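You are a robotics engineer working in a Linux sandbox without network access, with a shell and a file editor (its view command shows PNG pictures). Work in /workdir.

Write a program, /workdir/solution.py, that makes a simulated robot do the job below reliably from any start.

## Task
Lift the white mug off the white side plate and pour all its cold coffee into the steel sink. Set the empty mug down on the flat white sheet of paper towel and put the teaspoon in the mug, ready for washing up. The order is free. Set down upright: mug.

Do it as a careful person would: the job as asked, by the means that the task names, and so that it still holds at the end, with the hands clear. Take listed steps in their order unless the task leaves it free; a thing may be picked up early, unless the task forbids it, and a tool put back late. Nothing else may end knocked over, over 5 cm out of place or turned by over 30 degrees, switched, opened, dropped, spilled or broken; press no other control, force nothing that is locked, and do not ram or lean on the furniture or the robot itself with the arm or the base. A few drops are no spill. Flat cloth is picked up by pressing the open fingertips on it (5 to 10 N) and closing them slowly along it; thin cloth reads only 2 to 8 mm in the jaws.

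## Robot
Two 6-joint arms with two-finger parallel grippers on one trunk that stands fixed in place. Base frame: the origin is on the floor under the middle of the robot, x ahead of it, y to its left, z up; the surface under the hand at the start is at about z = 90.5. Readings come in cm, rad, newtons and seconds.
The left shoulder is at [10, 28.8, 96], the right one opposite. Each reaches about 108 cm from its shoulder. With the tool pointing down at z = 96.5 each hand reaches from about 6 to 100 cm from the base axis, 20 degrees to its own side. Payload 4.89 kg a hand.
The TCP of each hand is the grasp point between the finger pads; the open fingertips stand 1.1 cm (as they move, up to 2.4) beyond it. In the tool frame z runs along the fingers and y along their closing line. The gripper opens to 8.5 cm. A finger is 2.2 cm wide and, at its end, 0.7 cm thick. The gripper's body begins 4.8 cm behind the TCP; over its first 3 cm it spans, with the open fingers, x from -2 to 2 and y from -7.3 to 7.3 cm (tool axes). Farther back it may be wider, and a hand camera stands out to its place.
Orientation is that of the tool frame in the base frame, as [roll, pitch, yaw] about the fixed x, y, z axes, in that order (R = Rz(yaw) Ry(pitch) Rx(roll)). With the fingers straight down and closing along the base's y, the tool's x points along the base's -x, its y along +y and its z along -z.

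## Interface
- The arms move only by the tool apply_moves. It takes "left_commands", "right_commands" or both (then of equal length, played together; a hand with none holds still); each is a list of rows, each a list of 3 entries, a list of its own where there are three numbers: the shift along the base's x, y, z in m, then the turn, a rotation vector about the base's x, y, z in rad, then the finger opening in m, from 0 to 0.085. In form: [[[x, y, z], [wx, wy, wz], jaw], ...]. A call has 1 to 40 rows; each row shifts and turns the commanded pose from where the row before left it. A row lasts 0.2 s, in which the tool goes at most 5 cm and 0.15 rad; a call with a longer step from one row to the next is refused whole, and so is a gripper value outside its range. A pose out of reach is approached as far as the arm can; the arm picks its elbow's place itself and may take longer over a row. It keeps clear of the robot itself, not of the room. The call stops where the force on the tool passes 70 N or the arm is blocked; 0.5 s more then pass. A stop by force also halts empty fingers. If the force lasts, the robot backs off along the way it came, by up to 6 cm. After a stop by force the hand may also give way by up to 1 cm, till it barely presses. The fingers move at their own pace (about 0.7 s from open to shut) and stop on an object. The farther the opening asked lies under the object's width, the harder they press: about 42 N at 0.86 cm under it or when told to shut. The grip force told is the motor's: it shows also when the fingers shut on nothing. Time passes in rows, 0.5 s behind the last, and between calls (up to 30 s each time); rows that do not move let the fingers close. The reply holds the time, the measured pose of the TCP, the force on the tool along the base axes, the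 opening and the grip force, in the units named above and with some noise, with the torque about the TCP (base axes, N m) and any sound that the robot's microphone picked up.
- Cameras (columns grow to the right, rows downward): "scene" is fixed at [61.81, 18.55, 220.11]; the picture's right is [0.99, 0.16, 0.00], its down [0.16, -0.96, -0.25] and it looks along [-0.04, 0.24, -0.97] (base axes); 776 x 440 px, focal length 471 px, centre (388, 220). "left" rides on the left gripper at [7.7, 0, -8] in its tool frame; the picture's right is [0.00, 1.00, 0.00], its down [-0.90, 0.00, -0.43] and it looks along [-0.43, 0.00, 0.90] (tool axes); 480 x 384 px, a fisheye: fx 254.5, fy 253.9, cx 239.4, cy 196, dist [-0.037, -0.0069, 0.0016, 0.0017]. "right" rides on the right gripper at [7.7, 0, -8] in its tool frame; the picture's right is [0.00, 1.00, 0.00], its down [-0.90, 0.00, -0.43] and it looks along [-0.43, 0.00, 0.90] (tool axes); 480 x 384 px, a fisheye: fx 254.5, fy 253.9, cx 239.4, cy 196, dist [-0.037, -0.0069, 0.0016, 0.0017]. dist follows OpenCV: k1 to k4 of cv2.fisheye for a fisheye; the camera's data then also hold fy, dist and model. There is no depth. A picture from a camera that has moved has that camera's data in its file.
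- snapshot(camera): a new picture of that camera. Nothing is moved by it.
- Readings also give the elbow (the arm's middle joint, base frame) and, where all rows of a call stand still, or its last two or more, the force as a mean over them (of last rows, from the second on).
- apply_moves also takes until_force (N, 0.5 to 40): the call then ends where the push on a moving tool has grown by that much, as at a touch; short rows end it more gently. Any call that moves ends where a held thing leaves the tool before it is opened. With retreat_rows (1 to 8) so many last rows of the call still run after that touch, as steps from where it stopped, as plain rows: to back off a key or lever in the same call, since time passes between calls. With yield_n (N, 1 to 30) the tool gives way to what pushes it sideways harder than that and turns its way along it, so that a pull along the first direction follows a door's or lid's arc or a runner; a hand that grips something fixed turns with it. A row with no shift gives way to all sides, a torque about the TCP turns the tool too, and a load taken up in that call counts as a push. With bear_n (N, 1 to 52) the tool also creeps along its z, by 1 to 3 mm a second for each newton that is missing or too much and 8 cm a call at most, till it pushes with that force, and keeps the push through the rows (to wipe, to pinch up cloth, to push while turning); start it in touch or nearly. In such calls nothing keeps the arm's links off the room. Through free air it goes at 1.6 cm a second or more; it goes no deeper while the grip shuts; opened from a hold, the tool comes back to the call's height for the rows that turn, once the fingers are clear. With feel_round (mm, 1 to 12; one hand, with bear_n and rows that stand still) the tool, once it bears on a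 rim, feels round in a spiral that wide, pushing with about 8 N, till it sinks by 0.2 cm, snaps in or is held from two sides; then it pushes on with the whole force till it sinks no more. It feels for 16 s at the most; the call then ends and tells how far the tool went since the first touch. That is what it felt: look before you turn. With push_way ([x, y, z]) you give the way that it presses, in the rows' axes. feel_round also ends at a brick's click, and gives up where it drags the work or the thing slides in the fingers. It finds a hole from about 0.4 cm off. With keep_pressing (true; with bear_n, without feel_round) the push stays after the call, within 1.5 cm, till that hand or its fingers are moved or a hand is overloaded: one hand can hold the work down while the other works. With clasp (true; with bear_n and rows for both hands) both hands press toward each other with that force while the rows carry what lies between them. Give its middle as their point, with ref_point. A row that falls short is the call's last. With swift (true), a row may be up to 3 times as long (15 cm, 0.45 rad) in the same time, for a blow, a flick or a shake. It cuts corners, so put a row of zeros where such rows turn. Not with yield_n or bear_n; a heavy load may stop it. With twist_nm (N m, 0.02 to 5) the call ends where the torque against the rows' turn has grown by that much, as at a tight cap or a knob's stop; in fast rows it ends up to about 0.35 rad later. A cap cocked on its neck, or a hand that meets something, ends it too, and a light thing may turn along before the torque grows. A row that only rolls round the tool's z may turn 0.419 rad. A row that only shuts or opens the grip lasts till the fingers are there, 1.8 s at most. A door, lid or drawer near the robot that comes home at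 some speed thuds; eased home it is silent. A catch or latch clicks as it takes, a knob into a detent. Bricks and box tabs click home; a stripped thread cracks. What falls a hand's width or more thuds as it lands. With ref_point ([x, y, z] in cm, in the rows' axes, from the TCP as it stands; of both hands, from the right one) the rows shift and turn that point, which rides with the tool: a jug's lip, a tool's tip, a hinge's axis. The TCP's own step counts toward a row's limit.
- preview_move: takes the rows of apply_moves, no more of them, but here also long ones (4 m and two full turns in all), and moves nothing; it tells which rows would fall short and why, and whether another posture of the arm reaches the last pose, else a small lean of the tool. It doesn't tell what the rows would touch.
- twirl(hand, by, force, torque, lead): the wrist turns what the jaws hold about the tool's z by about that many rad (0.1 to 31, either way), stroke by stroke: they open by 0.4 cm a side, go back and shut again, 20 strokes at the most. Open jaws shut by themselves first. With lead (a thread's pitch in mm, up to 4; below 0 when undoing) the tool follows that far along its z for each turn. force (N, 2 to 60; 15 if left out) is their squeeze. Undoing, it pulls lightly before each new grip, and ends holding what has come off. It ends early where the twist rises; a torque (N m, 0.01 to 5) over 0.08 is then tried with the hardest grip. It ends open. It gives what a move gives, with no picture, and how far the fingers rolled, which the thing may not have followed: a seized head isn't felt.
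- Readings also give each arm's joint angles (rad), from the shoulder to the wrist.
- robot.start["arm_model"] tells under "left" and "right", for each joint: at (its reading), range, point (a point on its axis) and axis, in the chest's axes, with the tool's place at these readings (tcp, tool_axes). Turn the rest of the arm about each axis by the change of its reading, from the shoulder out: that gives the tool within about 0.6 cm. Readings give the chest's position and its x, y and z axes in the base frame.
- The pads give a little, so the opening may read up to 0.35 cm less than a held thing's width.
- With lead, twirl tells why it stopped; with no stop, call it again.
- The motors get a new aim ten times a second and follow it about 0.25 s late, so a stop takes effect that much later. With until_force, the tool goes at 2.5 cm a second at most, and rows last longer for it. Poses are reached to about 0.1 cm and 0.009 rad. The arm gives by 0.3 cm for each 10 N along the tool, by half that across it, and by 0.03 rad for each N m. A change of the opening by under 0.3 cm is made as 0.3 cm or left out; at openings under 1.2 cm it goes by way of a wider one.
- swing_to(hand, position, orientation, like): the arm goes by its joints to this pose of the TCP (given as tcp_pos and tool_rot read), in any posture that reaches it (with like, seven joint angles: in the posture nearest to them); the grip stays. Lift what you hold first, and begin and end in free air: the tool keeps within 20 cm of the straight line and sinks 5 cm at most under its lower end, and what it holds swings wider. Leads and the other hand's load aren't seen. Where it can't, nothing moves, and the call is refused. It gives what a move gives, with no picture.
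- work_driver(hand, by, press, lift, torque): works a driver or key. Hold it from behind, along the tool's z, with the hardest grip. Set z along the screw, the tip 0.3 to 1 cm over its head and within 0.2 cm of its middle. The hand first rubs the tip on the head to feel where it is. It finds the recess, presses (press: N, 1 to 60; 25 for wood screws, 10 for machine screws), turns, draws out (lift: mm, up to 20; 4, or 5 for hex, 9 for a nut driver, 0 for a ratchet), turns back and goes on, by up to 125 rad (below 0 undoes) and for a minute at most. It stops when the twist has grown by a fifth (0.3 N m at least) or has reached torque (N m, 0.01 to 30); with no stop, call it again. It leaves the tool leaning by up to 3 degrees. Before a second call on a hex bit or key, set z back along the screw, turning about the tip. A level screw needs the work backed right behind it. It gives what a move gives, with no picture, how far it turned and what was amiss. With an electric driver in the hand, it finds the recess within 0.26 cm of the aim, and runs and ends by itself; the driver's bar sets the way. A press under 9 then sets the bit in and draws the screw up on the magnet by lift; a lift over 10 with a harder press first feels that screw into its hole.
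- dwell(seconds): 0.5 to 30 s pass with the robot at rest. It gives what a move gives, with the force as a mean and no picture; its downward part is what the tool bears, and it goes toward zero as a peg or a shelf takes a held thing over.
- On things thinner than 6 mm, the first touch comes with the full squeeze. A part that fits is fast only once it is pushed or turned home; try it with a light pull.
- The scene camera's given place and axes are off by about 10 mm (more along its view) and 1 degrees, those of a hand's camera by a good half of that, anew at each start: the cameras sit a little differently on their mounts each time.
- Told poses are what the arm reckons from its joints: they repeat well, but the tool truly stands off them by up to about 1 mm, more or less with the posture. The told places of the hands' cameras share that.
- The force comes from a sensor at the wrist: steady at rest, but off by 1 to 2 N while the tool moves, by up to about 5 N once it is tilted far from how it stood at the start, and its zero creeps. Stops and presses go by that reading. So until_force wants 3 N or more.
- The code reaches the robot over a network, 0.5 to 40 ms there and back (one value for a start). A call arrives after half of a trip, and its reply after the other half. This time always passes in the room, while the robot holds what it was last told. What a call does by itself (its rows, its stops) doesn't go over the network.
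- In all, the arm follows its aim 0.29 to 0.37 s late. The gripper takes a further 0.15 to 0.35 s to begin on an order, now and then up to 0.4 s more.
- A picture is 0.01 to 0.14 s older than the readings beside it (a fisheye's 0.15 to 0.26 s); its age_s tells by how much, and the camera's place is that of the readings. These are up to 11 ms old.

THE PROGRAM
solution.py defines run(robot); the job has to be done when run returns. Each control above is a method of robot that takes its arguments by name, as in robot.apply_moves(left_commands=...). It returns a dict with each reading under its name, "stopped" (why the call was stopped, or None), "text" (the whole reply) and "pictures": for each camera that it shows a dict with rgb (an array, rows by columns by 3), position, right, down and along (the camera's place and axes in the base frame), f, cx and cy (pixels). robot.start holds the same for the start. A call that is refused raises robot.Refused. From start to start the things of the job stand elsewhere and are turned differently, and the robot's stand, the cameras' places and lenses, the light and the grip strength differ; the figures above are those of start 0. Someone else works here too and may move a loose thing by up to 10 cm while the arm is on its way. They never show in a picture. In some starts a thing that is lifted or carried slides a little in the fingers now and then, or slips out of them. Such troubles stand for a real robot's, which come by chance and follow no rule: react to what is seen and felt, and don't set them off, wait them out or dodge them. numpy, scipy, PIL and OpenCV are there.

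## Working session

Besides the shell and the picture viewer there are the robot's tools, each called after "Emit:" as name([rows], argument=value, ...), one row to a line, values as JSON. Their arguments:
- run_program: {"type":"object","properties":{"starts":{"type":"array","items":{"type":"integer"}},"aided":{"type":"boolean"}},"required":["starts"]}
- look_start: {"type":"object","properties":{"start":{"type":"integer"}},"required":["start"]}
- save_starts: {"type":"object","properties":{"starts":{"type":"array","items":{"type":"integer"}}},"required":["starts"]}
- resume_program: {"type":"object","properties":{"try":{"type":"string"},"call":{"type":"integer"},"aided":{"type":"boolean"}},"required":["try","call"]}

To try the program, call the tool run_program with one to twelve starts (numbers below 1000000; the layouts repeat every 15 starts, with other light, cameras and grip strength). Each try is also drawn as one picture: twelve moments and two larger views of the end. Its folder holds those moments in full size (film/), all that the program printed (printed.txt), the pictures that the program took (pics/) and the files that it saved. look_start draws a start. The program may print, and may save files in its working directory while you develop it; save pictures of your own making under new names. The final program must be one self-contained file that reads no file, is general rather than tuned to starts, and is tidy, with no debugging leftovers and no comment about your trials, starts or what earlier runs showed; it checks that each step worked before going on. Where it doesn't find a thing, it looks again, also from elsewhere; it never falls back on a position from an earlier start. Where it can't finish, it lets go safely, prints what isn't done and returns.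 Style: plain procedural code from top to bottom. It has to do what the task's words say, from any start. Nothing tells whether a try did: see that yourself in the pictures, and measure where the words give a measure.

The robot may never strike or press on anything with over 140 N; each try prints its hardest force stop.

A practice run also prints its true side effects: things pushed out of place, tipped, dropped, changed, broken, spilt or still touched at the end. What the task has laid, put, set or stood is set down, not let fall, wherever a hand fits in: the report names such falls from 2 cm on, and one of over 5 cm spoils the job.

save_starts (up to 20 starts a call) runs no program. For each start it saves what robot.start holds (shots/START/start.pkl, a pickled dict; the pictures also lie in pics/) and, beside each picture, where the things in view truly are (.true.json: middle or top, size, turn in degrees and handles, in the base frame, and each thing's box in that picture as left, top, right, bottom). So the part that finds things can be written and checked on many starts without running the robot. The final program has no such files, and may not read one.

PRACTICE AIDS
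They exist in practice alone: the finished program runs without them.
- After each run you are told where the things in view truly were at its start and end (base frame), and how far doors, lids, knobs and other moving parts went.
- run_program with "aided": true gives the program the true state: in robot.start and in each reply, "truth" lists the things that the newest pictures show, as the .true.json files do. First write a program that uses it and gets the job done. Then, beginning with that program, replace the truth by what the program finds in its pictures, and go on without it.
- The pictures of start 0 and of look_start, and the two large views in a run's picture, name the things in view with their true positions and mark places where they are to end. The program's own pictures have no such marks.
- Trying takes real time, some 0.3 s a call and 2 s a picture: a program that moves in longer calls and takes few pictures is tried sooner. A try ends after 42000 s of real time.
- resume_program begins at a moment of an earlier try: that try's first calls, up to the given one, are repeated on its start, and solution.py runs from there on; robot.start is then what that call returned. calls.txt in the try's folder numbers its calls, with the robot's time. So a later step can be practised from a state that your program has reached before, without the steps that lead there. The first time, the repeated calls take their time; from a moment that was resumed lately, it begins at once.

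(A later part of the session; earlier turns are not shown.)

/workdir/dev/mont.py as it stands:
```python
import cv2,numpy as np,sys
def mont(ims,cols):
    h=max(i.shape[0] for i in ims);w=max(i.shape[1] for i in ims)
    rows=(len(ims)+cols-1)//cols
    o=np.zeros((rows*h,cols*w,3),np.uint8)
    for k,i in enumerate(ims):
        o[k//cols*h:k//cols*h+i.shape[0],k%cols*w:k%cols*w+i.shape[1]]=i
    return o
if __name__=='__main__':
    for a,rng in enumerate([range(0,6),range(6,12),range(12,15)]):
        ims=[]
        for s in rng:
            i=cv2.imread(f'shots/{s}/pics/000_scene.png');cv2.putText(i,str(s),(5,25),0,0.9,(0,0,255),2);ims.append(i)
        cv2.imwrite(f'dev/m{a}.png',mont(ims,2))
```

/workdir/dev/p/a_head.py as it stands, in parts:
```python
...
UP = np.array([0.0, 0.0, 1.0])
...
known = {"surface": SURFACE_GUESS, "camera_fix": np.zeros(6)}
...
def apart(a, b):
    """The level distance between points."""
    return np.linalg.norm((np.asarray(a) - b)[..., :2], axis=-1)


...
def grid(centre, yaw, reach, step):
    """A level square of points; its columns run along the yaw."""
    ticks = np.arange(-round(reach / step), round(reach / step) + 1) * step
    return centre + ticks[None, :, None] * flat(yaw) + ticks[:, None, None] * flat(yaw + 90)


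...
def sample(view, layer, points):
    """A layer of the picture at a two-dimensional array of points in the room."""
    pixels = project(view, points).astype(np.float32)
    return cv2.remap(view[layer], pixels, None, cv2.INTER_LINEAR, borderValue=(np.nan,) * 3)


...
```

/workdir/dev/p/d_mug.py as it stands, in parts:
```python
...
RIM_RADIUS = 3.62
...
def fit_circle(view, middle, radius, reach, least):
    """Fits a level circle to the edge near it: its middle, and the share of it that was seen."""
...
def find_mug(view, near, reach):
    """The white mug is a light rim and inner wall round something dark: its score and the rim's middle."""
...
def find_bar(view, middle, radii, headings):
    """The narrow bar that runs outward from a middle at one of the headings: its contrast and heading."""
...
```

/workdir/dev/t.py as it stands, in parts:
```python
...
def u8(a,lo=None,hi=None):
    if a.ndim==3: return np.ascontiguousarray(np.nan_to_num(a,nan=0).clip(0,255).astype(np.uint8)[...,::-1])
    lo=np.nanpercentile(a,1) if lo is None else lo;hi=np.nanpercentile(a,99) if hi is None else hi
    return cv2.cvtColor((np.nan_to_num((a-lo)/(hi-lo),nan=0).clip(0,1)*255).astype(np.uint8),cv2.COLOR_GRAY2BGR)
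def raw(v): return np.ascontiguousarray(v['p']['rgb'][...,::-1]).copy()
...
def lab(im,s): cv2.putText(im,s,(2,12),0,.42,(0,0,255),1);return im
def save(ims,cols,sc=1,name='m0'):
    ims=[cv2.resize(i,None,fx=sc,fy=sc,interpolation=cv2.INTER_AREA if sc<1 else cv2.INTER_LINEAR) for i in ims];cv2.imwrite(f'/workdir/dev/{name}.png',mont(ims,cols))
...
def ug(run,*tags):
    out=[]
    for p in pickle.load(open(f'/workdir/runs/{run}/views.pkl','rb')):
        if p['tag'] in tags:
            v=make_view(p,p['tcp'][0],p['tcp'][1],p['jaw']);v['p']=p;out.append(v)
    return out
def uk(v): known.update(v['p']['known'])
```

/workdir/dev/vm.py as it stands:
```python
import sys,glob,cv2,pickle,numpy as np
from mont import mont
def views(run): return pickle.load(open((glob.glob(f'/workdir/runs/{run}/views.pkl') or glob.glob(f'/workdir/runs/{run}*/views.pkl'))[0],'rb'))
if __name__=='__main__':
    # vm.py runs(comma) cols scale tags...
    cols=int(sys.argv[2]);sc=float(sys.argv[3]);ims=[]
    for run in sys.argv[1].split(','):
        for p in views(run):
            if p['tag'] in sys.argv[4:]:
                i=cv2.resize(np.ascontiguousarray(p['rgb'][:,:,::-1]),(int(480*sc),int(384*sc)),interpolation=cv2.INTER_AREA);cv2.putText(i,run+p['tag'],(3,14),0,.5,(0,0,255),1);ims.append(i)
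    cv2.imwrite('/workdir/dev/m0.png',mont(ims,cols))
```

```bash
cd /workdir && cat dev/p/p_mugjob.py dev/p/q_spoonjob.py dev/tail.py dev/t.py
```

```text
# ---------------------------------------------------------------- room for the hand

# Balls round fingers, knuckles, body, wrist and camera: x, y, z in the tool frame, and radius.
HAND_BALLS = np.array(
    [[0, side * y, z, radius] for side in (-1, 1)
     for y, z, radius in ((2, 1.3, 1.3), (2.6, -1, 1.5), (4.5, -3.5, 2), (5, -6.5, 2))]
    + [[0, 0, -7, 3.5], [0, 0, -11, 4], [0, 0, -15, 4.5], [0, 0, -20, 5], [7.7, 0, -9, 3.5]])
FINGER_CORNER = np.array([-1.1, 0, 2.36])    # the lowest point of a nearly shut, slanted hand

# Two ways to take the spoon, as pitch and distance behind its middle: to stand it up, and just to move it.
SLANTED, FROM_ABOVE = (60, 2.6), (90, 2.1)


def spoon_grasp(spoon, yaw, style, heading=None):
    """The hand's pose with its fingertips on the counter at both sides of the spoon's handle."""
    pitch, behind = style
    heading = yaw if heading is None else heading
    return spoon - behind * flat(yaw) - tool_axes(heading, pitch) @ FINGER_CORNER, heading, pitch


def room_beside_mug(pose, place, handle):
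    """The gap between the hand at a pose and the mug standing at a place."""
    balls = pose[0] + HAND_BALLS[:, :3] @ tool_axes(*pose[1:]).T
    above = np.maximum(balls[:, 2] - known["surface"] - MUG_HEIGHT, 0)
    beside = np.minimum(apart(balls, place) - MUG_RADIUS, apart(balls, place + 6.2 * flat(handle)) - 1.7)
    return np.min(np.hypot(np.maximum(beside, 0), above) - HAND_BALLS[:, 3])


def place_on_towel(handle):
    """The place near the towel's middle that is off the spoon and leaves the most room to take it."""
    spoon, yaw = known["spoon"]
    spoon_line = spoon + np.linspace(-0.5, 0.5, 15)[:, None] * SPOON_LENGTH * flat(yaw)

    def merit(place):
        rooms = [min(room_beside_mug(spoon_grasp(spoon, yaw, style), place, handle), 2.5)
                 for style in (SLANTED, FROM_ABOVE)]
        return 5 * min(apart(spoon_line, place).min(), 7) + sum(rooms) - 0.3 * apart(place, known["towel"])
    return max(grid(known["towel"], known["towel_yaw"], 3.2, 0.8).reshape(-1, 3), key=merit)


def mug_on_towel():
    offset = (known["rim"] - known["towel"]) @ tool_axes(known["towel_yaw"], 90)
    return np.abs(offset[:2]).max() < TOWEL_SIZE[0] / 2 - MUG_RADIUS - 0.5


# ---------------------------------------------------------------- handling the mug

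MUG_PITCH = 45
RIM_IN_HAND = np.array([0.18, 0, 2.52])      # ahead, left and up from the TCP, the mug upright
POUR_TILT = 104
CARRY_HEIGHT = 4.6                           # of the mug's foot over the counter


def rim_offset(heading):
    return RIM_IN_HAND[0] * flat(heading) + RIM_IN_HAND[2] * UP


def holding_mug():
    return hand["jaw"] == 0 and abs(jaw_width() - 2 * MUG_RADIUS) < 0.4


def disc_in_hand(robot):
    """The dark disc of the upright mug in the tool frame."""
    view = snapshot(robot, mask_fingers=False)
    point, axes = hand_pose()
    return (find_disc(view, point + RIM_IN_HAND[2] * UP, 2)[0] - point) @ axes


def mug_sits_well(robot, most):
    """Is the mug still in the fingers, and has it slid in them by no more than so much?"""
    return holding_mug() and np.linalg.norm(disc_in_hand(robot) - known["disc_in_hand"]) < most


def release_mug(robot):
    set_jaw(robot, JAW_OPEN)
    move(robot, hand_pose()[0] - 5 * flat(hand_angles()[0]) + 2 * UP, speed=5)
    rise_to(robot, MUG_HEIGHT + 6)


def grip_mug(robot):
    """Grips the mug by its sides, over its handle if that is in reach; tells whether that worked."""
    rim = known["rim"]
    for turn in (180, 160, 200, 145, 215, 0):
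        heading = (known["handle"] + turn) % 360
        grasp = rim - rim_offset(heading)
        way_in = [grasp - 6 * flat(heading) + 6 * UP, grasp - 5 * flat(heading), grasp]
        if reachable(robot, *[(point, heading, MUG_PITCH) for point in way_in]):
            break
    else:
        raise RuntimeError("the mug is out of reach")
    move(robot, way_in[0], heading, MUG_PITCH)
    for point in way_in[1:]:
        score, seen = find_mug(snapshot(robot), rim, 3)
        if score < 0.35 or apart(seen, rim) > 0.7 or not move(robot, point, speed=4, until_force=5):
            move(robot, way_in[1] if point is grasp else way_in[0], speed=5)
            move(robot, way_in[0], speed=8)
            return False
    set_jaw(robot, 0)
    if not holding_mug():
        release_mug(robot)
        return False
    known.update(disc_in_hand=disc_in_hand(robot), handle_in_hand=known["handle"] - heading)
    return True


def lower_mug(robot):
    """Lowers the mug until it stands, lets go and draws the hand back."""
    point, heading = hand_pose()[0], hand_angles()[0]
    if holding_mug():
        lowest = known["surface"] + MUG_HEIGHT - RIM_IN_HAND[2] - 1.2
        move(robot, at_height(point, lowest), speed=1.8, until_force=4)
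    known.update(mug_guesses=[point], handle=(heading + known["handle_in_hand"]) % 360)
    release_mug(robot)


def carry_pose(place, heading):
    rim = at_height(place, known["surface"] + CARRY_HEIGHT + MUG_HEIGHT)
    return rim - rim_offset(heading), heading, MUG_PITCH


def carry_mug(robot, place, heading):
    if holding_mug():
        move(robot, *carry_pose(place, heading), speed=10, turn=20)


def lift_mug(robot, most):
    """Lifts the mug in two steps; if it does not come along, it is stood back."""
    foot = known["rim"][2] - MUG_HEIGHT - known["surface"]
    for height in (foot + 1.8, CARRY_HEIGHT):
        rise_to(robot, height + MUG_HEIGHT - RIM_IN_HAND[2], speed=4)
        if not mug_sits_well(robot, most):
            lower_mug(robot)
            return False
    return True


def mug_tilt():
    upright = tool_axes(0, MUG_PITCH)
    return np.degrees(np.arccos(np.clip(hand_pose()[1][2] @ upright[2], -1, 1)))


def tilt_mug(robot, tilt, turn):
    """Rolls the mug sideways at turn degrees a second; it so lies on the lower finger and cannot slide out."""
    now = mug_tilt()
    tilts = np.linspace(now, tilt, int(abs(tilt - now) / turn / 0.2) + 2)[1:]
    follow(robot, [(*known["pour_pose"], step) for step in tilts])


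def pour_out(robot, most):
    """Carries the mug to the sink and empties it there, unless it slides too far on the way."""
    place = known["basin"] - 8 * known["along"] - 11 * known["back"]
    heading = heading_of(known["along"]) - 7
    carry_mug(robot, known["towel"], (hand_angles()[0] + heading) / 2)
    if not mug_sits_well(robot, most):
        return
    carry_mug(robot, place, heading)
    if not mug_sits_well(robot, most + 0.3):
        return
    known["pour_pose"] = carry_pose(place, heading)
    tilt_mug(robot, 50, 14)
    if holding_mug():
        tilt_mug(robot, POUR_TILT, 7)
        hand["reply"] = robot.dwell(seconds=3)
    tilt_mug(robot, 0, 20)


def set_mug_on_towel(robot):
    for turn in (0.45, 1, 3):
        heading = heading_of(known["along"] + turn * known["back"])
        place = place_on_towel(heading + known["handle_in_hand"])
        point = carry_pose(place, heading)[0]
        if reachable(robot, (point, heading, MUG_PITCH), (point - 6 * flat(heading) - 5 * UP, heading, MUG_PITCH)):
            break
    carry_mug(robot, place, heading)
    lower_mug(robot)


def settle_mug(robot, move_it=False):
    """Works until the mug is seen standing empty on the towel; gives that view."""
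    for attempt in range(8):
        view = locate_mug(robot)
        if known["emptied"]:
            locate_towel(robot, view)
            known["placed"] = mug_on_towel()
            if known["placed"] and not move_it:
                return view
        most_slide = 1.2 if attempt < 4 else 2.0
        if grip_mug(robot) and lift_mug(robot, most_slide):
            if not known["emptied"]:
                pour_out(robot, most_slide)
            set_mug_on_towel(robot)
            move_it = False
    raise RuntimeError("the mug would not stay in the fingers")


# ---------------------------------------------------------------- handling the spoon

SPOON_JAW = 3.0
TRAVEL_HEIGHT = 17       # the hand then clears the mug
STAND_PITCH = 130        # the slanted hold then has the spoon nearly upright


def holding_spoon():
    return hand["jaw"] == 0 and jaw_width() > 0.14


def spoon_in_hand(points):
    """Points of the spoon, from its middle, in the tool frame of the slanted hold."""
    return (points + [SLANTED[1], 0, 0]) @ tool_axes(0, SLANTED[0]) + FINGER_CORNER


def choose_grasp(robot, spoon, yaw, style):
    """A heading in reach for this style of grasp that is clear of the mug, or None."""
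    for skew in (0, 3, -3, 6, -6, 9, -9, 13, -13):
        for heading in (yaw + skew, yaw + skew + (360 if yaw < 180 else -360)):
            point, _, pitch = pose = spoon_grasp(spoon, yaw, style, heading)
            if not -60 < heading < 420 or room_beside_mug(pose, known["rim"], known["handle"]) < 1:
                continue
            over = at_height(point, known["surface"] + TRAVEL_HEIGHT)
            if reachable(robot, (over, heading, pitch), (point, heading - 1, pitch), (point, heading + 1, pitch)):
                return heading
    return None


def take_spoon(robot, style, heading):
    """Goes down on the spoon, looking twice that it is still there, grips and lifts it."""
    spoon, yaw = known["spoon"]
    point, _, pitch = spoon_grasp(spoon, yaw, style, heading)
    hand["jaw"] = SPOON_JAW
    move(robot, at_height(point, known["surface"] + TRAVEL_HEIGHT), heading, pitch)
    for height, speed in ((3.5, 8), (0.8, 5)):
        score, seen, turned = find_spoon(snapshot(robot), spoon, 2)
        there = score > 0.25 and apart(seen, spoon) < 1.2 and flat(turned) @ flat(yaw) > np.cos(np.radians(8))
        point = spoon_grasp(seen, turned, style, heading)[0]
        if not there or not move(robot, point + height * UP, speed=speed, until_force=8):
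            rise_to(robot, TRAVEL_HEIGHT)
            return False
    move(robot, point - UP, speed=1, until_force=4)
    known["spoon_hold"] = (style, heading)
    move(robot, hand_pose()[0] + 0.15 * UP)
    set_jaw(robot, 0)
    move(robot, hand_pose()[0] + 3 * UP, speed=5)
    if not holding_spoon():
        set_jaw(robot, SPOON_JAW)
    rise_to(robot, TRAVEL_HEIGHT)
    return holding_spoon()


def lay_spoon(robot, spoon, yaw, style, heading):
    """Lays the held spoon on the counter."""
    point, _, pitch = spoon_grasp(spoon, yaw, style, heading)
    rise_to(robot, TRAVEL_HEIGHT)
    move(robot, at_height(point, known["surface"] + TRAVEL_HEIGHT), heading, pitch)
    if holding_spoon():
        move(robot, point + 1.2 * UP, speed=8, until_force=8)
        move(robot, point - UP, speed=1, until_force=3)
        known["spoon"] = (spoon, yaw)
    set_jaw(robot, SPOON_JAW)
    rise_to(robot, TRAVEL_HEIGHT)


def stand_spoon_in_mug(robot):
    """Lowers the spoon bowl first to the mug's bottom and lets go; keeps hold if it is not in the mug."""
    rim = known["rim"]
    heading = max((180, 150, 210), key=lambda heading: min(-flat(heading) @ flat(known["handle"]), -0.5))
    tip = tool_axes(heading, STAND_PITCH) @ spoon_in_hand(np.array([SPOON_LENGTH / 2, 0, 0.9]))
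    over = rim + 2.5 * UP - tip
    move(robot, over, heading, STAND_PITCH)
    for depth, ahead in ((2, 0), (8, 1.3)):
        score, seen = find_mug(snapshot(robot), rim, 3)
        there = holding_spoon() and score > 0.3 and apart(seen, rim) < 1
        if not there or not move(robot, rim - depth * UP + ahead * flat(heading) - tip, speed=4, until_force=4):
            break
    else:
        move(robot, rim - (MUG_DEPTH + 0.8) * UP + 1.5 * flat(heading) - tip, speed=1.2, until_force=3)
        view = snapshot(robot)
        point, axes = hand_pose()
        if np.nanmean(sample(view, "lines", point + spoon_in_hand(BOWL)[None] @ axes.T)) < 0.12:
            set_jaw(robot, 2)
            move(robot, point - 7 * axes[:, 2], speed=5)
    move(robot, at_height(hand_pose()[0], over[2]), speed=6)


def move_spoon(robot):
    """Stands the spoon in the mug, or first lays it aside if the mug is in the hand's way.

    Tells whether the hand could get at the spoon at all."""
    locate_spoon(robot)
    spoon, yaw = known["spoon"]
    heading = choose_grasp(robot, spoon, yaw, SLANTED)
    if heading is not None:
        if take_spoon(robot, SLANTED, heading):
            stand_spoon_in_mug(robot)
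            if holding_spoon():
                lay_spoon(robot, spoon, yaw, SLANTED, heading)
        return True
    heading = choose_grasp(robot, spoon, yaw, FROM_ABOVE)
    if heading is None:
        return False
    if take_spoon(robot, FROM_ABOVE, heading):
        aside = heading_of(known["along"])
        spot = max((counter_spot(beside, -1) for beside in (12, 18, 24)), key=lambda spot: min(
            room_beside_mug(spoon_grasp(spot, aside, SLANTED), known["rim"], known["handle"]), 2.5))
        lay_spoon(robot, spot, aside, FROM_ABOVE, aside)
    return True


def bar_over_rim(view):
    """How clearly something narrow sticks out over the rim, away from the mug's own handle."""
    return find_bar(view, known["rim"], np.arange(4.3, 5.2, 0.1), known["handle"] + np.arange(28, 333))[0]


# ---------------------------------------------------------------- the job

def let_go(robot):
    """Puts down whatever is held."""
    if holding_mug():
        if mug_tilt() > 5:
            tilt_mug(robot, 0, 20)
        rise_to(robot, CARRY_HEIGHT + MUG_HEIGHT - RIM_IN_HAND[2])
        set_mug_on_towel(robot)
    elif holding_spoon():
        rise_to(robot, TRAVEL_HEIGHT + 8)
        lay_spoon(robot, *known["spoon"], *known["spoon_hold"])


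def do_job(robot):
    survey(robot)
    without_spoon = bar_over_rim(settle_mug(robot))
    for _ in range(8):
        got_at_spoon = move_spoon(robot)
        if bar_over_rim(settle_mug(robot, move_it=not got_at_spoon)) > max(without_spoon + 0.1, 0.17):
            return
    raise RuntimeError("the teaspoon was not seen in the mug")


def run(robot):
    known.update(surface=SURFACE_GUESS, camera_fix=np.zeros(6), emptied=False, placed=False)
    hand.update(reply=robot.start, heading=180.0, jaw=JAW_OPEN)
    try:
        do_job(robot)
        print("Done: the mug stands empty on the paper towel, with the teaspoon in it.")
    except (RuntimeError, robot.Refused) as trouble:
        steps = {"pouring the coffee out": known["emptied"], "setting the mug on the paper towel": known["placed"],
                 "putting the teaspoon in the mug": False}
        print(f"Gave up, as {trouble}. Not done: " + "; ".join(step for step, done in steps.items() if not done))
    try:
        let_go(robot)
        rise_to(robot, TRAVEL_HEIGHT + 10)
    except (RuntimeError, robot.Refused) as trouble:
        print(f"The hand could not be drawn clear, as {trouble}.")


import pickle as _pk, time as _time
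_LOG=[];_VIEWS=[]
def _fmt(x):
    if isinstance(x,dict): return 'view'
    if isinstance(x,(tuple,list)): return '('+' '.join(_fmt(k) for k in x)+')'
    if isinstance(x,np.ndarray): return '['+' '.join('%.2f'%k for k in x.ravel()[:6])+']'
    if isinstance(x,(float,np.floating)): return '%.2f'%x
    return str(x)
_depth=[0]
def _wrap(name):
    f=globals()[name]
    def g(*a,**k):
        _depth[0]+=1
        try: r=f(*a,**k)
        finally: _depth[0]-=1
        R=hand['reply'];_LOG.append(f"{R['time_s']:6.1f} p{len(_VIEWS)-1:<2} "+' '*_depth[0]+f"{name} -> {_fmt(r)}"+(f"   tcp {R['left_tcp_pos']} w {R['left_gripper_width']} g {R['left_grasp_force']} F {R['left_contact_force']}" if name in('grip_mug','lift_mug','take_spoon','mug_sits_well','set_jaw') else '')+(f" rim {_fmt(known['rim'])} h {known['handle']} e {known['emptied']}" if name=='locate_mug' else ''))
        return r
    globals()[name]=g
for _n in 'find_towel find_sink calibrate find_mug find_disc find_bar find_spoon locate_mug grip_mug lift_mug mug_sits_well tilt_mug mug_tilt pour_out place_on_towel lower_mug choose_grasp take_spoon lay_spoon stand_spoon_in_mug set_jaw'.split(): _wrap(_n)
_mv=make_view
def make_view(picture,tcp=None,axes=None,jaw=None):
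    _VIEWS.append(dict(picture,tag='p%d'%len(_VIEWS),tcp=(tcp,axes),jaw=jaw,width=7.7 if jaw is None else jaw,known=dict(known)));return _mv(picture,tcp,axes,jaw)
_fl=follow
def follow(robot,poses,**o):
    try: _fl(robot,poses,**o)
    finally:
        R=hand['reply'];extra=[l[:90] for l in R['text'].split('\n') if not l.startswith(('left_','right_','time_s','chest','stopped','left joints allow'))]
        if R['stopped'] or extra: _LOG.append(f"{R['time_s']:6.1f}     STOP {(R['stopped'] or '')[:60]} {R['left_tcp_pos']} {extra}")
_run=run
def run(robot):
    try: _run(robot)
    finally:
        open('log.txt','w').write('\n'.join(_LOG)+'\n');_pk.dump(_VIEWS,open('views.pkl','wb'))
        print('pictures',len(_VIEWS),'grips',sum('grip_mug' in l for l in _LOG),'spoon takes',sum('take_spoon' in l for l in _LOG))
import sys,glob,pickle,numpy as np,cv2,time
from mont import mont
from vm import views
from geo import U,V,load
for f in sorted(glob.glob('/workdir/dev/p/[a-m]_*.py')): exec(compile(open(f).read(),f,'exec'))
RUNS=open('/workdir/dev/all.txt').read().strip().split(',')
def mk(p):
    if 'dist' not in p or p['dist'] is None: v=make_view(p)
    else: v=make_view(p,p['tcp'][0],p['tcp'][1],p.get('width',8.5) if not 7.5<p.get('width',8.5)<8 else None)
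    v['p']=p;return v
def get(run,*tags): return [mk(p) for p in views(run) if p['tag'] in tags]
def u8(a,lo=None,hi=None):
    if a.ndim==3: return np.ascontiguousarray(np.nan_to_num(a,nan=0).clip(0,255).astype(np.uint8)[...,::-1])
    lo=np.nanpercentile(a,1) if lo is None else lo;hi=np.nanpercentile(a,99) if hi is None else hi
    return cv2.cvtColor((np.nan_to_num((a-lo)/(hi-lo),nan=0).clip(0,1)*255).astype(np.uint8),cv2.COLOR_GRAY2BGR)
def raw(v): return np.ascontiguousarray(v['p']['rgb'][...,::-1]).copy()
def dots(im,v,P,c=(0,0,255)):
    for x,y in project(v,np.array(P).reshape(-1,3)):
        if np.isfinite(x) and 0<=x<im.shape[1]-1 and 0<=y<im.shape[0]-1: im[int(round(y)),int(round(x))]=c
def lab(im,s): cv2.putText(im,s,(2,12),0,.42,(0,0,255),1);return im
def save(ims,cols,sc=1,name='m0'):
    ims=[cv2.resize(i,None,fx=sc,fy=sc,interpolation=cv2.INTER_AREA if sc<1 else cv2.INTER_LINEAR) for i in ims];cv2.imwrite(f'/workdir/dev/{name}.png',mont(ims,cols))
def tmug(T):
    m=T['mug'];c=np.array(m['centre'])-1.9*flat(m['yaw']);c[2]=m['foot_top_z'][1];return c,m['yaw']
import os
CAL=pickle.load(open('/workdir/dev/cal.pkl','rb')) if os.path.exists('/workdir/dev/cal.pkl') else {}
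def use(run): known.update(surface=90.5,camera_fix=CAL[run],along=-U,back=V,basin=np.array(views(run)[3]['truth']['kitchen sink']['centre'])-2.8*V)
def ug(run,*tags):
    out=[]
    for p in pickle.load(open(f'/workdir/runs/{run}/views.pkl','rb')):
        if p['tag'] in tags:
            v=make_view(p,p['tcp'][0],p['tcp'][1],p['jaw']);v['p']=p;out.append(v)
    return out
def uk(v): known.update(v['p']['known'])
```

```bash
cd /workdir/dev && cat > s1.py <<'EOF'
exec(open('t.py').read())
def feats(v,rim):
    out=[]
    for depth,rad in ((9.0,2.4),(7,2.2),(5,2.2)):
        P=grid(rim-UP*depth,0,3,0.1);m=apart(P,rim)<rad
        out+= [np.nanmean(sample(v,'lines',P)[m]),np.nanmean(sample(v,'specks',P)[m])]
    return ' '.join('%.2f'%k for k in out)
W={'019_start18':(['p15','p19','p24'],['p31']),'012_start21':(['p15','p19','p23'],['p34']),'012_start19':(['p14','p18'],['p25']),'011_start15':(['p29'],['p36'])}
for r in ('019_start16','019_start17','019_start20','019_start24','019_start25','012_start22','012_start23'):
    L=[l.split()[1] for l in open(f'/workdir/runs/{r}/log.txt') if 'locate_mug' in l and 'e True' in l]
    W[r]=([L[0]],[L[-1]])
ims=[]
for r,(a,b) in W.items():
    for tags,l in ((a,'without'),(b,'WITH   ')):
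        for v in ug(r,*tags):
            uk(v)
            s,rim=find_mug(v,known['mug_guesses'][0],16);rim,_=fit_circle(v,rim,RIM_RADIUS,.35,.02)
            print(r,v['p']['tag'],l,feats(v,rim),'bar %.2f'%find_bar(v,rim,np.arange(4.3,5.2,.1),known['handle']+np.arange(28,333))[0])
            P=grid(rim-UP*9,0,9,0.1);ims.append(lab(u8(sample(v,'rgb',P)),r[4:]+l))
save(ims,8,1)
EOF
python s1.py
```

```text
019_start18 p15 without 0.49 0.16 0.49 0.16 0.51 0.17 bar 0.13
019_start18 p19 without 0.50 0.17 0.50 0.17 0.51 0.17 bar 0.18
019_start18 p24 without 0.50 0.17 0.50 0.18 0.52 0.18 bar 0.15
019_start18 p31 WITH    0.60 0.37 0.61 0.38 0.60 0.37 bar 0.23
012_start21 p15 without 0.51 0.15 0.51 0.15 0.51 0.16 bar 0.06
012_start21 p19 without 0.54 0.16 0.53 0.16 0.53 0.16 bar 0.04
012_start21 p23 without 0.51 0.16 0.51 0.16 0.51 0.16 bar 0.04
012_start21 p34 WITH    0.60 0.36 0.60 0.36 0.60 0.37 bar 0.24
012_start19 p14 without 0.45 0.17 0.45 0.17 0.46 0.17 bar 0.16
012_start19 p18 without 0.46 0.20 0.46 0.20 0.46 0.20 bar 0.12
012_start19 p25 WITH    0.53 0.40 0.53 0.40 0.52 0.39 bar 0.40
011_start15 p29 without 0.57 0.14 0.58 0.14 0.60 0.16 bar 0.20
011_start15 p36 WITH    0.52 0.33 0.52 0.33 0.53 0.32 bar 0.40
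019_start16 p15 without 0.51 0.27 0.51 0.27 0.51 0.27 bar 0.07
019_start16 p22 WITH    0.60 0.50 0.61 0.50 0.59 0.49 bar 0.40
019_start17 p15 without 0.51 0.12 0.51 0.12 0.54 0.14 bar 0.05
019_start17 p22 WITH    0.51 0.26 0.51 0.26 0.53 0.27 bar 0.40
019_start20 p14 without 0.53 0.20 0.55 0.21 0.58 0.24 bar 0.09
019_start20 p21 WITH    0.64 0.49 0.64 0.50 0.63 0.49 bar 0.39
019_start24 p14 without 0.53 0.25 0.53 0.25 0.53 0.26 bar 0.05
019_start24 p21 WITH    0.62 0.52 0.62 0.52 0.62 0.51 bar 0.40
019_start25 p15 without 0.46 0.15 0.46 0.15 0.47 0.16 bar 0.14
019_start25 p26 WITH    0.53 0.38 0.54 0.39 0.52 0.36 bar 0.39
012_start22 p17 without 0.50 0.14 0.50 0.14 0.50 0.14 bar 0.07
012_start22 p24 WITH    0.55 0.40 0.56 0.41 0.54 0.38 bar 0.40
012_start23 p14 without 0.52 0.10 0.51 0.09 0.54 0.10 bar 0.05
012_start23 p21 WITH    0.52 0.29 0.53 0.29 0.54 0.28 bar 0.40
```

View /workdir/dev/m0.png

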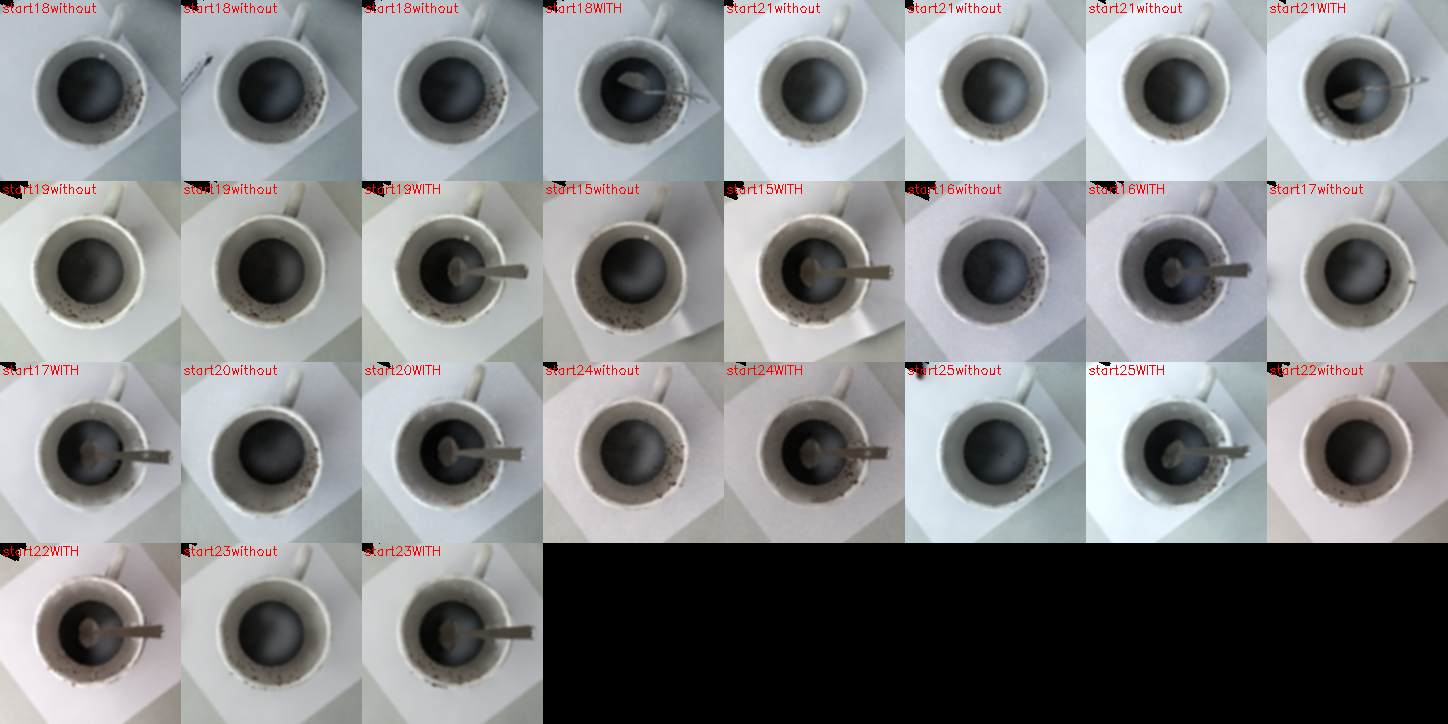

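```bash
cd /workdir && ls runs/019_start17 runs/019_start17/film | head -50; cat runs/019_start17/printed.txt; tail -5 runs/019_start17/calls.txt; cd dev; cat > s2.py <<'EOF'
exec(open('t.py').read())
ims=[]
for r,tags in (('019_start17',['p12','p13','p14','p15','p22']),('019_start16',['p15']),('019_start18',['p15']),('019_start20',['p14']),('019_start24',['p14']),('019_start25',['p15'])):
    for v in ug(r,*tags):
        im=raw(v)[92:292,140:340];ims.append(lab(im,r[4:]+v['p']['tag']))
save(ims,5,1.5)
EOF
python s2.py
```

```text
runs/019_start17:
calls.txt
film
film.png
log.txt
pics
printed.txt
solution.py
views.pkl

runs/019_start17/film:
00_0s.png
01_10s.png
02_23s.png
03_45s.png
04_57s.png
05_70s.png
06_88s.png
07_101s.png
08_115s.png
09_141s.png
10_158s.png
11_169s.png
Done: the mug stands empty on the paper towel, with the teaspoon in it.
pictures 23 grips 1 spoon takes 1
89 160.8 s preview_move
90 165.9 s apply_moves
91 166.7 s apply_moves
92 166.7 s snapshot
93 168.6 s apply_moves
```

View /workdir/dev/m0.png

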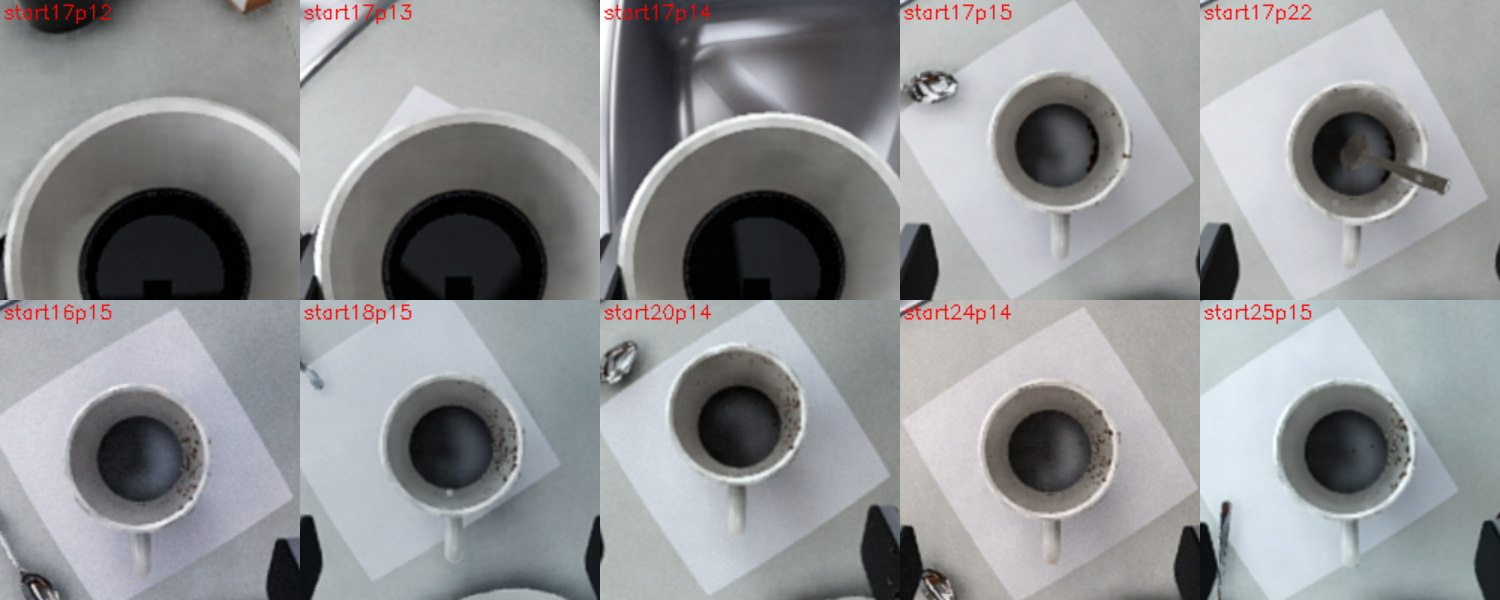

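```bash
cd /workdir && grep -n -E "mug_sits|tilt|STOP|grip_mug|lift_mug|find_disc" runs/019_start17/log.txt | cut -c1-200; for s in 16 18 20 24 25; do echo $s; grep -E "mug_tilt|STOP" runs/019_start$s/log.txt | cut -c1-120; done; cat dev/k3.py; cat dev/kin.py
```

```text
18:  35.3 p7   find_disc -> ([83.46 24.11 95.30] 1.00)
24:  48.0 p10  find_disc -> ([83.40 24.14 95.33] 0.88)
25:  48.0 p10 grip_mug -> True   tcp [83.29, 24.0, 99.17] w 7.75 g 24.0 F [-3.1, 0.8, 1.9]
26:  50.3 p11   find_disc -> ([83.34 24.16 97.03] 0.88)
27:  50.3 p11  mug_sits_well -> True   tcp [83.25, 24.02, 100.89] w 7.75 g 24.0 F [-1.4, 0.7, -2.4]
28:  52.9 p12   find_disc -> ([83.40 24.13 99.30] 0.98)
29:  52.9 p12  mug_sits_well -> True   tcp [83.28, 24.02, 103.07] w 7.75 g 23.7 F [-2.1, 0.6, -2.7]
30:  52.9 p12 lift_mug -> True   tcp [83.28, 24.02, 103.07] w 7.75 g 23.7 F [-2.1, 0.6, -2.7]
31:  58.2 p13   find_disc -> ([67.26 42.62 98.61] 0.90)
32:  58.2 p13  mug_sits_well -> True   tcp [67.23, 42.43, 103.06] w 7.71 g 22.7 F [-1.5, -0.2, -2.6]
33:  66.0 p14   find_disc -> ([37.04 70.14 98.34] 0.92)
34:  66.0 p14  mug_sits_well -> True   tcp [37.16, 69.89, 103.11] w 7.71 g 23.5 F [-0.4, -0.4, -3.2]
35:  66.0 p14   mug_tilt -> 0.07
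36:  70.5 p14  tilt_mug -> None
37:  70.5 p14   mug_tilt -> 50.01
38:  78.9 p14  tilt_mug -> None
39:  82.4 p14   mug_tilt -> 104.10
40:  88.4 p14  tilt_mug -> None
43:  99.0     STOP stopped in row 15 (left hand): the force on the tool changed [68.41, 42.63, 99.94] []
47: 106.8 p15  find_disc -> ([68.29 43.18 91.35] 1.00)
56: 126.2     STOP stopped in row 8 (left hand): the force on the tool changed  [49.81, 41.51, 93.11] []
61: 152.9     STOP stopped in row 15 (left hand): the force on the tool changed [68.56, 43.23, 100.64] []
65: 166.7 p22  find_disc -> ([68.29 43.21 91.32] 0.97)
16
  70.0 p14   mug_tilt -> 0.32
  74.4 p14   mug_tilt -> 50.08
  86.4 p14   mug_tilt -> 103.90
 103.7     STOP stopped in row 20 (left hand): the force on the tool changed [70.78, 38.84, 98.5] []
 138.3     STOP stopped in row 8 (left hand): the force on the tool changed  [61.15, 29.29, 93.08] []
 165.2     STOP stopped in row 14 (left hand): the force on the tool changed [70.99, 39.06, 100.81] []
18
  66.1 p14   mug_tilt -> 0.08
  70.4 p14   mug_tilt -> 50.01
  82.4 p14   mug_tilt -> 103.93
  99.9     STOP stopped in row 19 (left hand): the force on the tool changed [74.89, 38.78, 98.51] []
 125.7     STOP stopped in row 8 (left hand): the force on the tool changed  [58.73, 41.63, 93.13] []
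 132.2     STOP stopped in row 9 (left hand): the held thing left the tool;  [58.69, 41.6, 107.28] []
 154.9     STOP stopped in row 8 (left hand): the force on the tool changed  [64.95, 39.69, 92.97] []
 172.3     STOP stopped in row 10 (left hand): the force on the tool changed [56.52, 30.22, 93.04] []
 198.0     STOP stopped in row 9 (left hand): the force on the tool changed  [57.78, 29.61, 93.1] []
 219.9     STOP stopped in row 14 (left hand): the force on the tool changed [75.18, 38.87, 100.95] []
20
  64.4 p13   mug_tilt -> 0.10
  68.8 p13   mug_tilt -> 49.74
  80.8 p13   mug_tilt -> 104.38
  96.9     STOP stopped in row 13 (left hand): the force on the tool changed [67.2, 42.31, 100.39] []
 122.7     STOP stopped in row 9 (left hand): the force on the tool changed  [51.38, 38.58, 93.09] []
 147.5     STOP stopped in row 12 (left hand): the force on the tool changed [66.97, 43.7, 101.08] []
24
  66.4 p13   mug_tilt -> 0.25
  70.9 p13   mug_tilt -> 50.02
  82.9 p13   mug_tilt -> 104.18
 100.3     STOP stopped in row 19 (left hand): the force on the tool changed [74.17, 35.4, 98.53] []
 135.5     STOP stopped in row 9 (left hand): the force on the tool changed  [62.87, 24.55, 93.12] []
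 162.8     STOP stopped in row 14 (left hand): the force on the tool changed [74.44, 35.71, 100.78] []
25
  68.2 p14   mug_tilt -> 0.24
  72.7 p14   mug_tilt -> 49.81
  84.7 p14   mug_tilt -> 104.38
 102.4     STOP stopped in row 20 (left hand): the force on the tool changed [74.02, 40.39, 98.48] []
 135.2     STOP stopped in row 9 (left hand): the force on the tool changed  [66.87, 29.08, 93.13] []
 139.6     STOP stopped in row 5 (left hand): the held thing left the tool;  [66.84, 29.1, 96.09] []
 177.4     STOP stopped in row 8 (left hand): the force on the tool changed  [66.76, 29.24, 93.16] []
 202.7     STOP stopped in row 13 (left hand): the force on the tool changed [74.18, 40.42, 101.02] []
import kin
from kin import fk,ik,path,show,AT,xy,uv,U,V
import glob
for f in sorted(glob.glob('/workdir/dev/p/*.py')): exec(open(f).read())
np.set_printoptions(linewidth=200,suppress=True)
for sh in (-5,5):
  known.update(along=-U,back=V,basin=np.array([45.3,82.1,90.5])-2.8*V+sh*U)
  q=AT.copy()
  q,e=path(q,np.array([55,30,118.]),tool_axes(110,90))
  q,e=path(q,np.array([70.7,38.9,103]),tool_axes(70,45))
  P,h,p=carry_pose(known["basin"] - 8 * known["along"] - 11 * known["back"],128)
  for t in (0,50,80,104):
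    A=tool_axes(h,p,t);q,e=path(q,P,A);show(f'{sh} {t}',q,e)
    B=P+HAND_BALLS[:,:3]@A.T;low=B[:,2]-HAND_BALLS[:,3];k=np.argmin(low)
    foot=P+A@((RIM_IN_HAND-[0,0,10.5])@tool_axes(0,45))
    print('      tcp',uv(P).round(1),'lowest ball',uv(B[k]).round(),low[k].round(1),'foot',uv(foot).round())
import numpy as np,pickle
from scipy.spatial.transform import Rotation as Rot
from geo import *
d0,_=load(0);M=d0['arm_model']['left']
AT=np.array(M['at']);PT=np.array(M['point'])+[0,0,96];AX=np.array(M['axis']);RG=np.array(M['range'])
TCP=np.array(M['tcp'])+[0,0,96];TR=np.array(M['tool_axes']).T
def fk(q):
    R=np.eye(3);t=np.zeros(3);pts=[];axs=[]
    for i in range(7):
        p=R@PT[i]+t;a=R@AX[i];pts.append(p);axs.append(a)
        Q=Rot.from_rotvec(a*(q[i]-AT[i])).as_matrix();R=Q@R;t=Q@(t-p)+p
    return R@TCP+t,R@TR,np.array(pts),np.array(axs)
def ik(p,R,q,n=30):
    q=q.copy()
    for _ in range(n):
        P,Q,pts,axs=fk(q)
        e=np.r_[p-P,30*Rot.from_matrix(R@Q.T).as_rotvec()]
        if np.linalg.norm(e)<.01:break
        J=np.vstack([np.cross(axs,P-pts).T,30*axs.T])
        dq=J.T@np.linalg.solve(J@J.T+.5*np.eye(6),e);q+=dq/max(1,abs(dq).max()/.3)
    return q,np.linalg.norm(e)
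def tool(head,pitch):
    "fingers point along heading, pitched down, camera on top"
    h,p=np.radians([head,pitch]);f=np.array([np.cos(h),np.sin(h),0]);up=np.array([0,0,1.])
    z=f*np.cos(p)-up*np.sin(p);x=f*np.sin(p)+up*np.cos(p);return np.c_[x,np.cross(z,x),z]
def path(q,p,R,n=25):
    P,Q,_,_=fk(q);w=Rot.from_matrix(R@Q.T).as_rotvec();out=[]
    for s in np.linspace(0,1,n)[1:]:
        q,e=ik(P+(p-P)*s,Rot.from_rotvec(w*s).as_matrix()@Q,q);out.append((q,e))
    return q,max(o[1] for o in out)
def show(n,q,e):
    P,Q,pts,_=fk(q);print(n,'err %.2f'%e,np.degrees(q[[0,1,3,4,5,6]]).round(),'LIM' if ((q<RG[:,0]-1e-6)|(q>RG[:,1]+1e-6)).any() else '','w1',uv(pts[4]).round(),'w2',uv(pts[5]).round(),'fl',uv(pts[6]).round(),'cam',uv(P+Q@[7.7,0,-8]).round())
def xy(u,v,z): return U*u+V*v+[0,0,z]
if __name__=='__main__':
    q=AT.copy()
    q,e=path(q,np.array([55,30,118.]),tool(110,90));show('a',q,e)
    q,e=path(q,np.array([80,14,112.]),tool(45,65));show('look',q,e)
    for sh in (-5,0,5):
      for h in (0,20,45,70,100):
        qq,e=path(q,np.array([87,20.5,99.6])+U*sh,tool(h,45));show(f'grasp {sh} {h}',qq,e)
    q,e=path(q,np.array([87,20.5,106]),tool(45,45))
    for h in (135,155,175):
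        qq,e=path(q,xy(-14,80,108),tool(h,45));show(f'sink {h}',qq,e)
        for t in (30,60,90,105,120):
            qq,e=path(qq,xy(-14,80,100),tool(h,45+t));show(f'   tilt {t}',qq,e)
```

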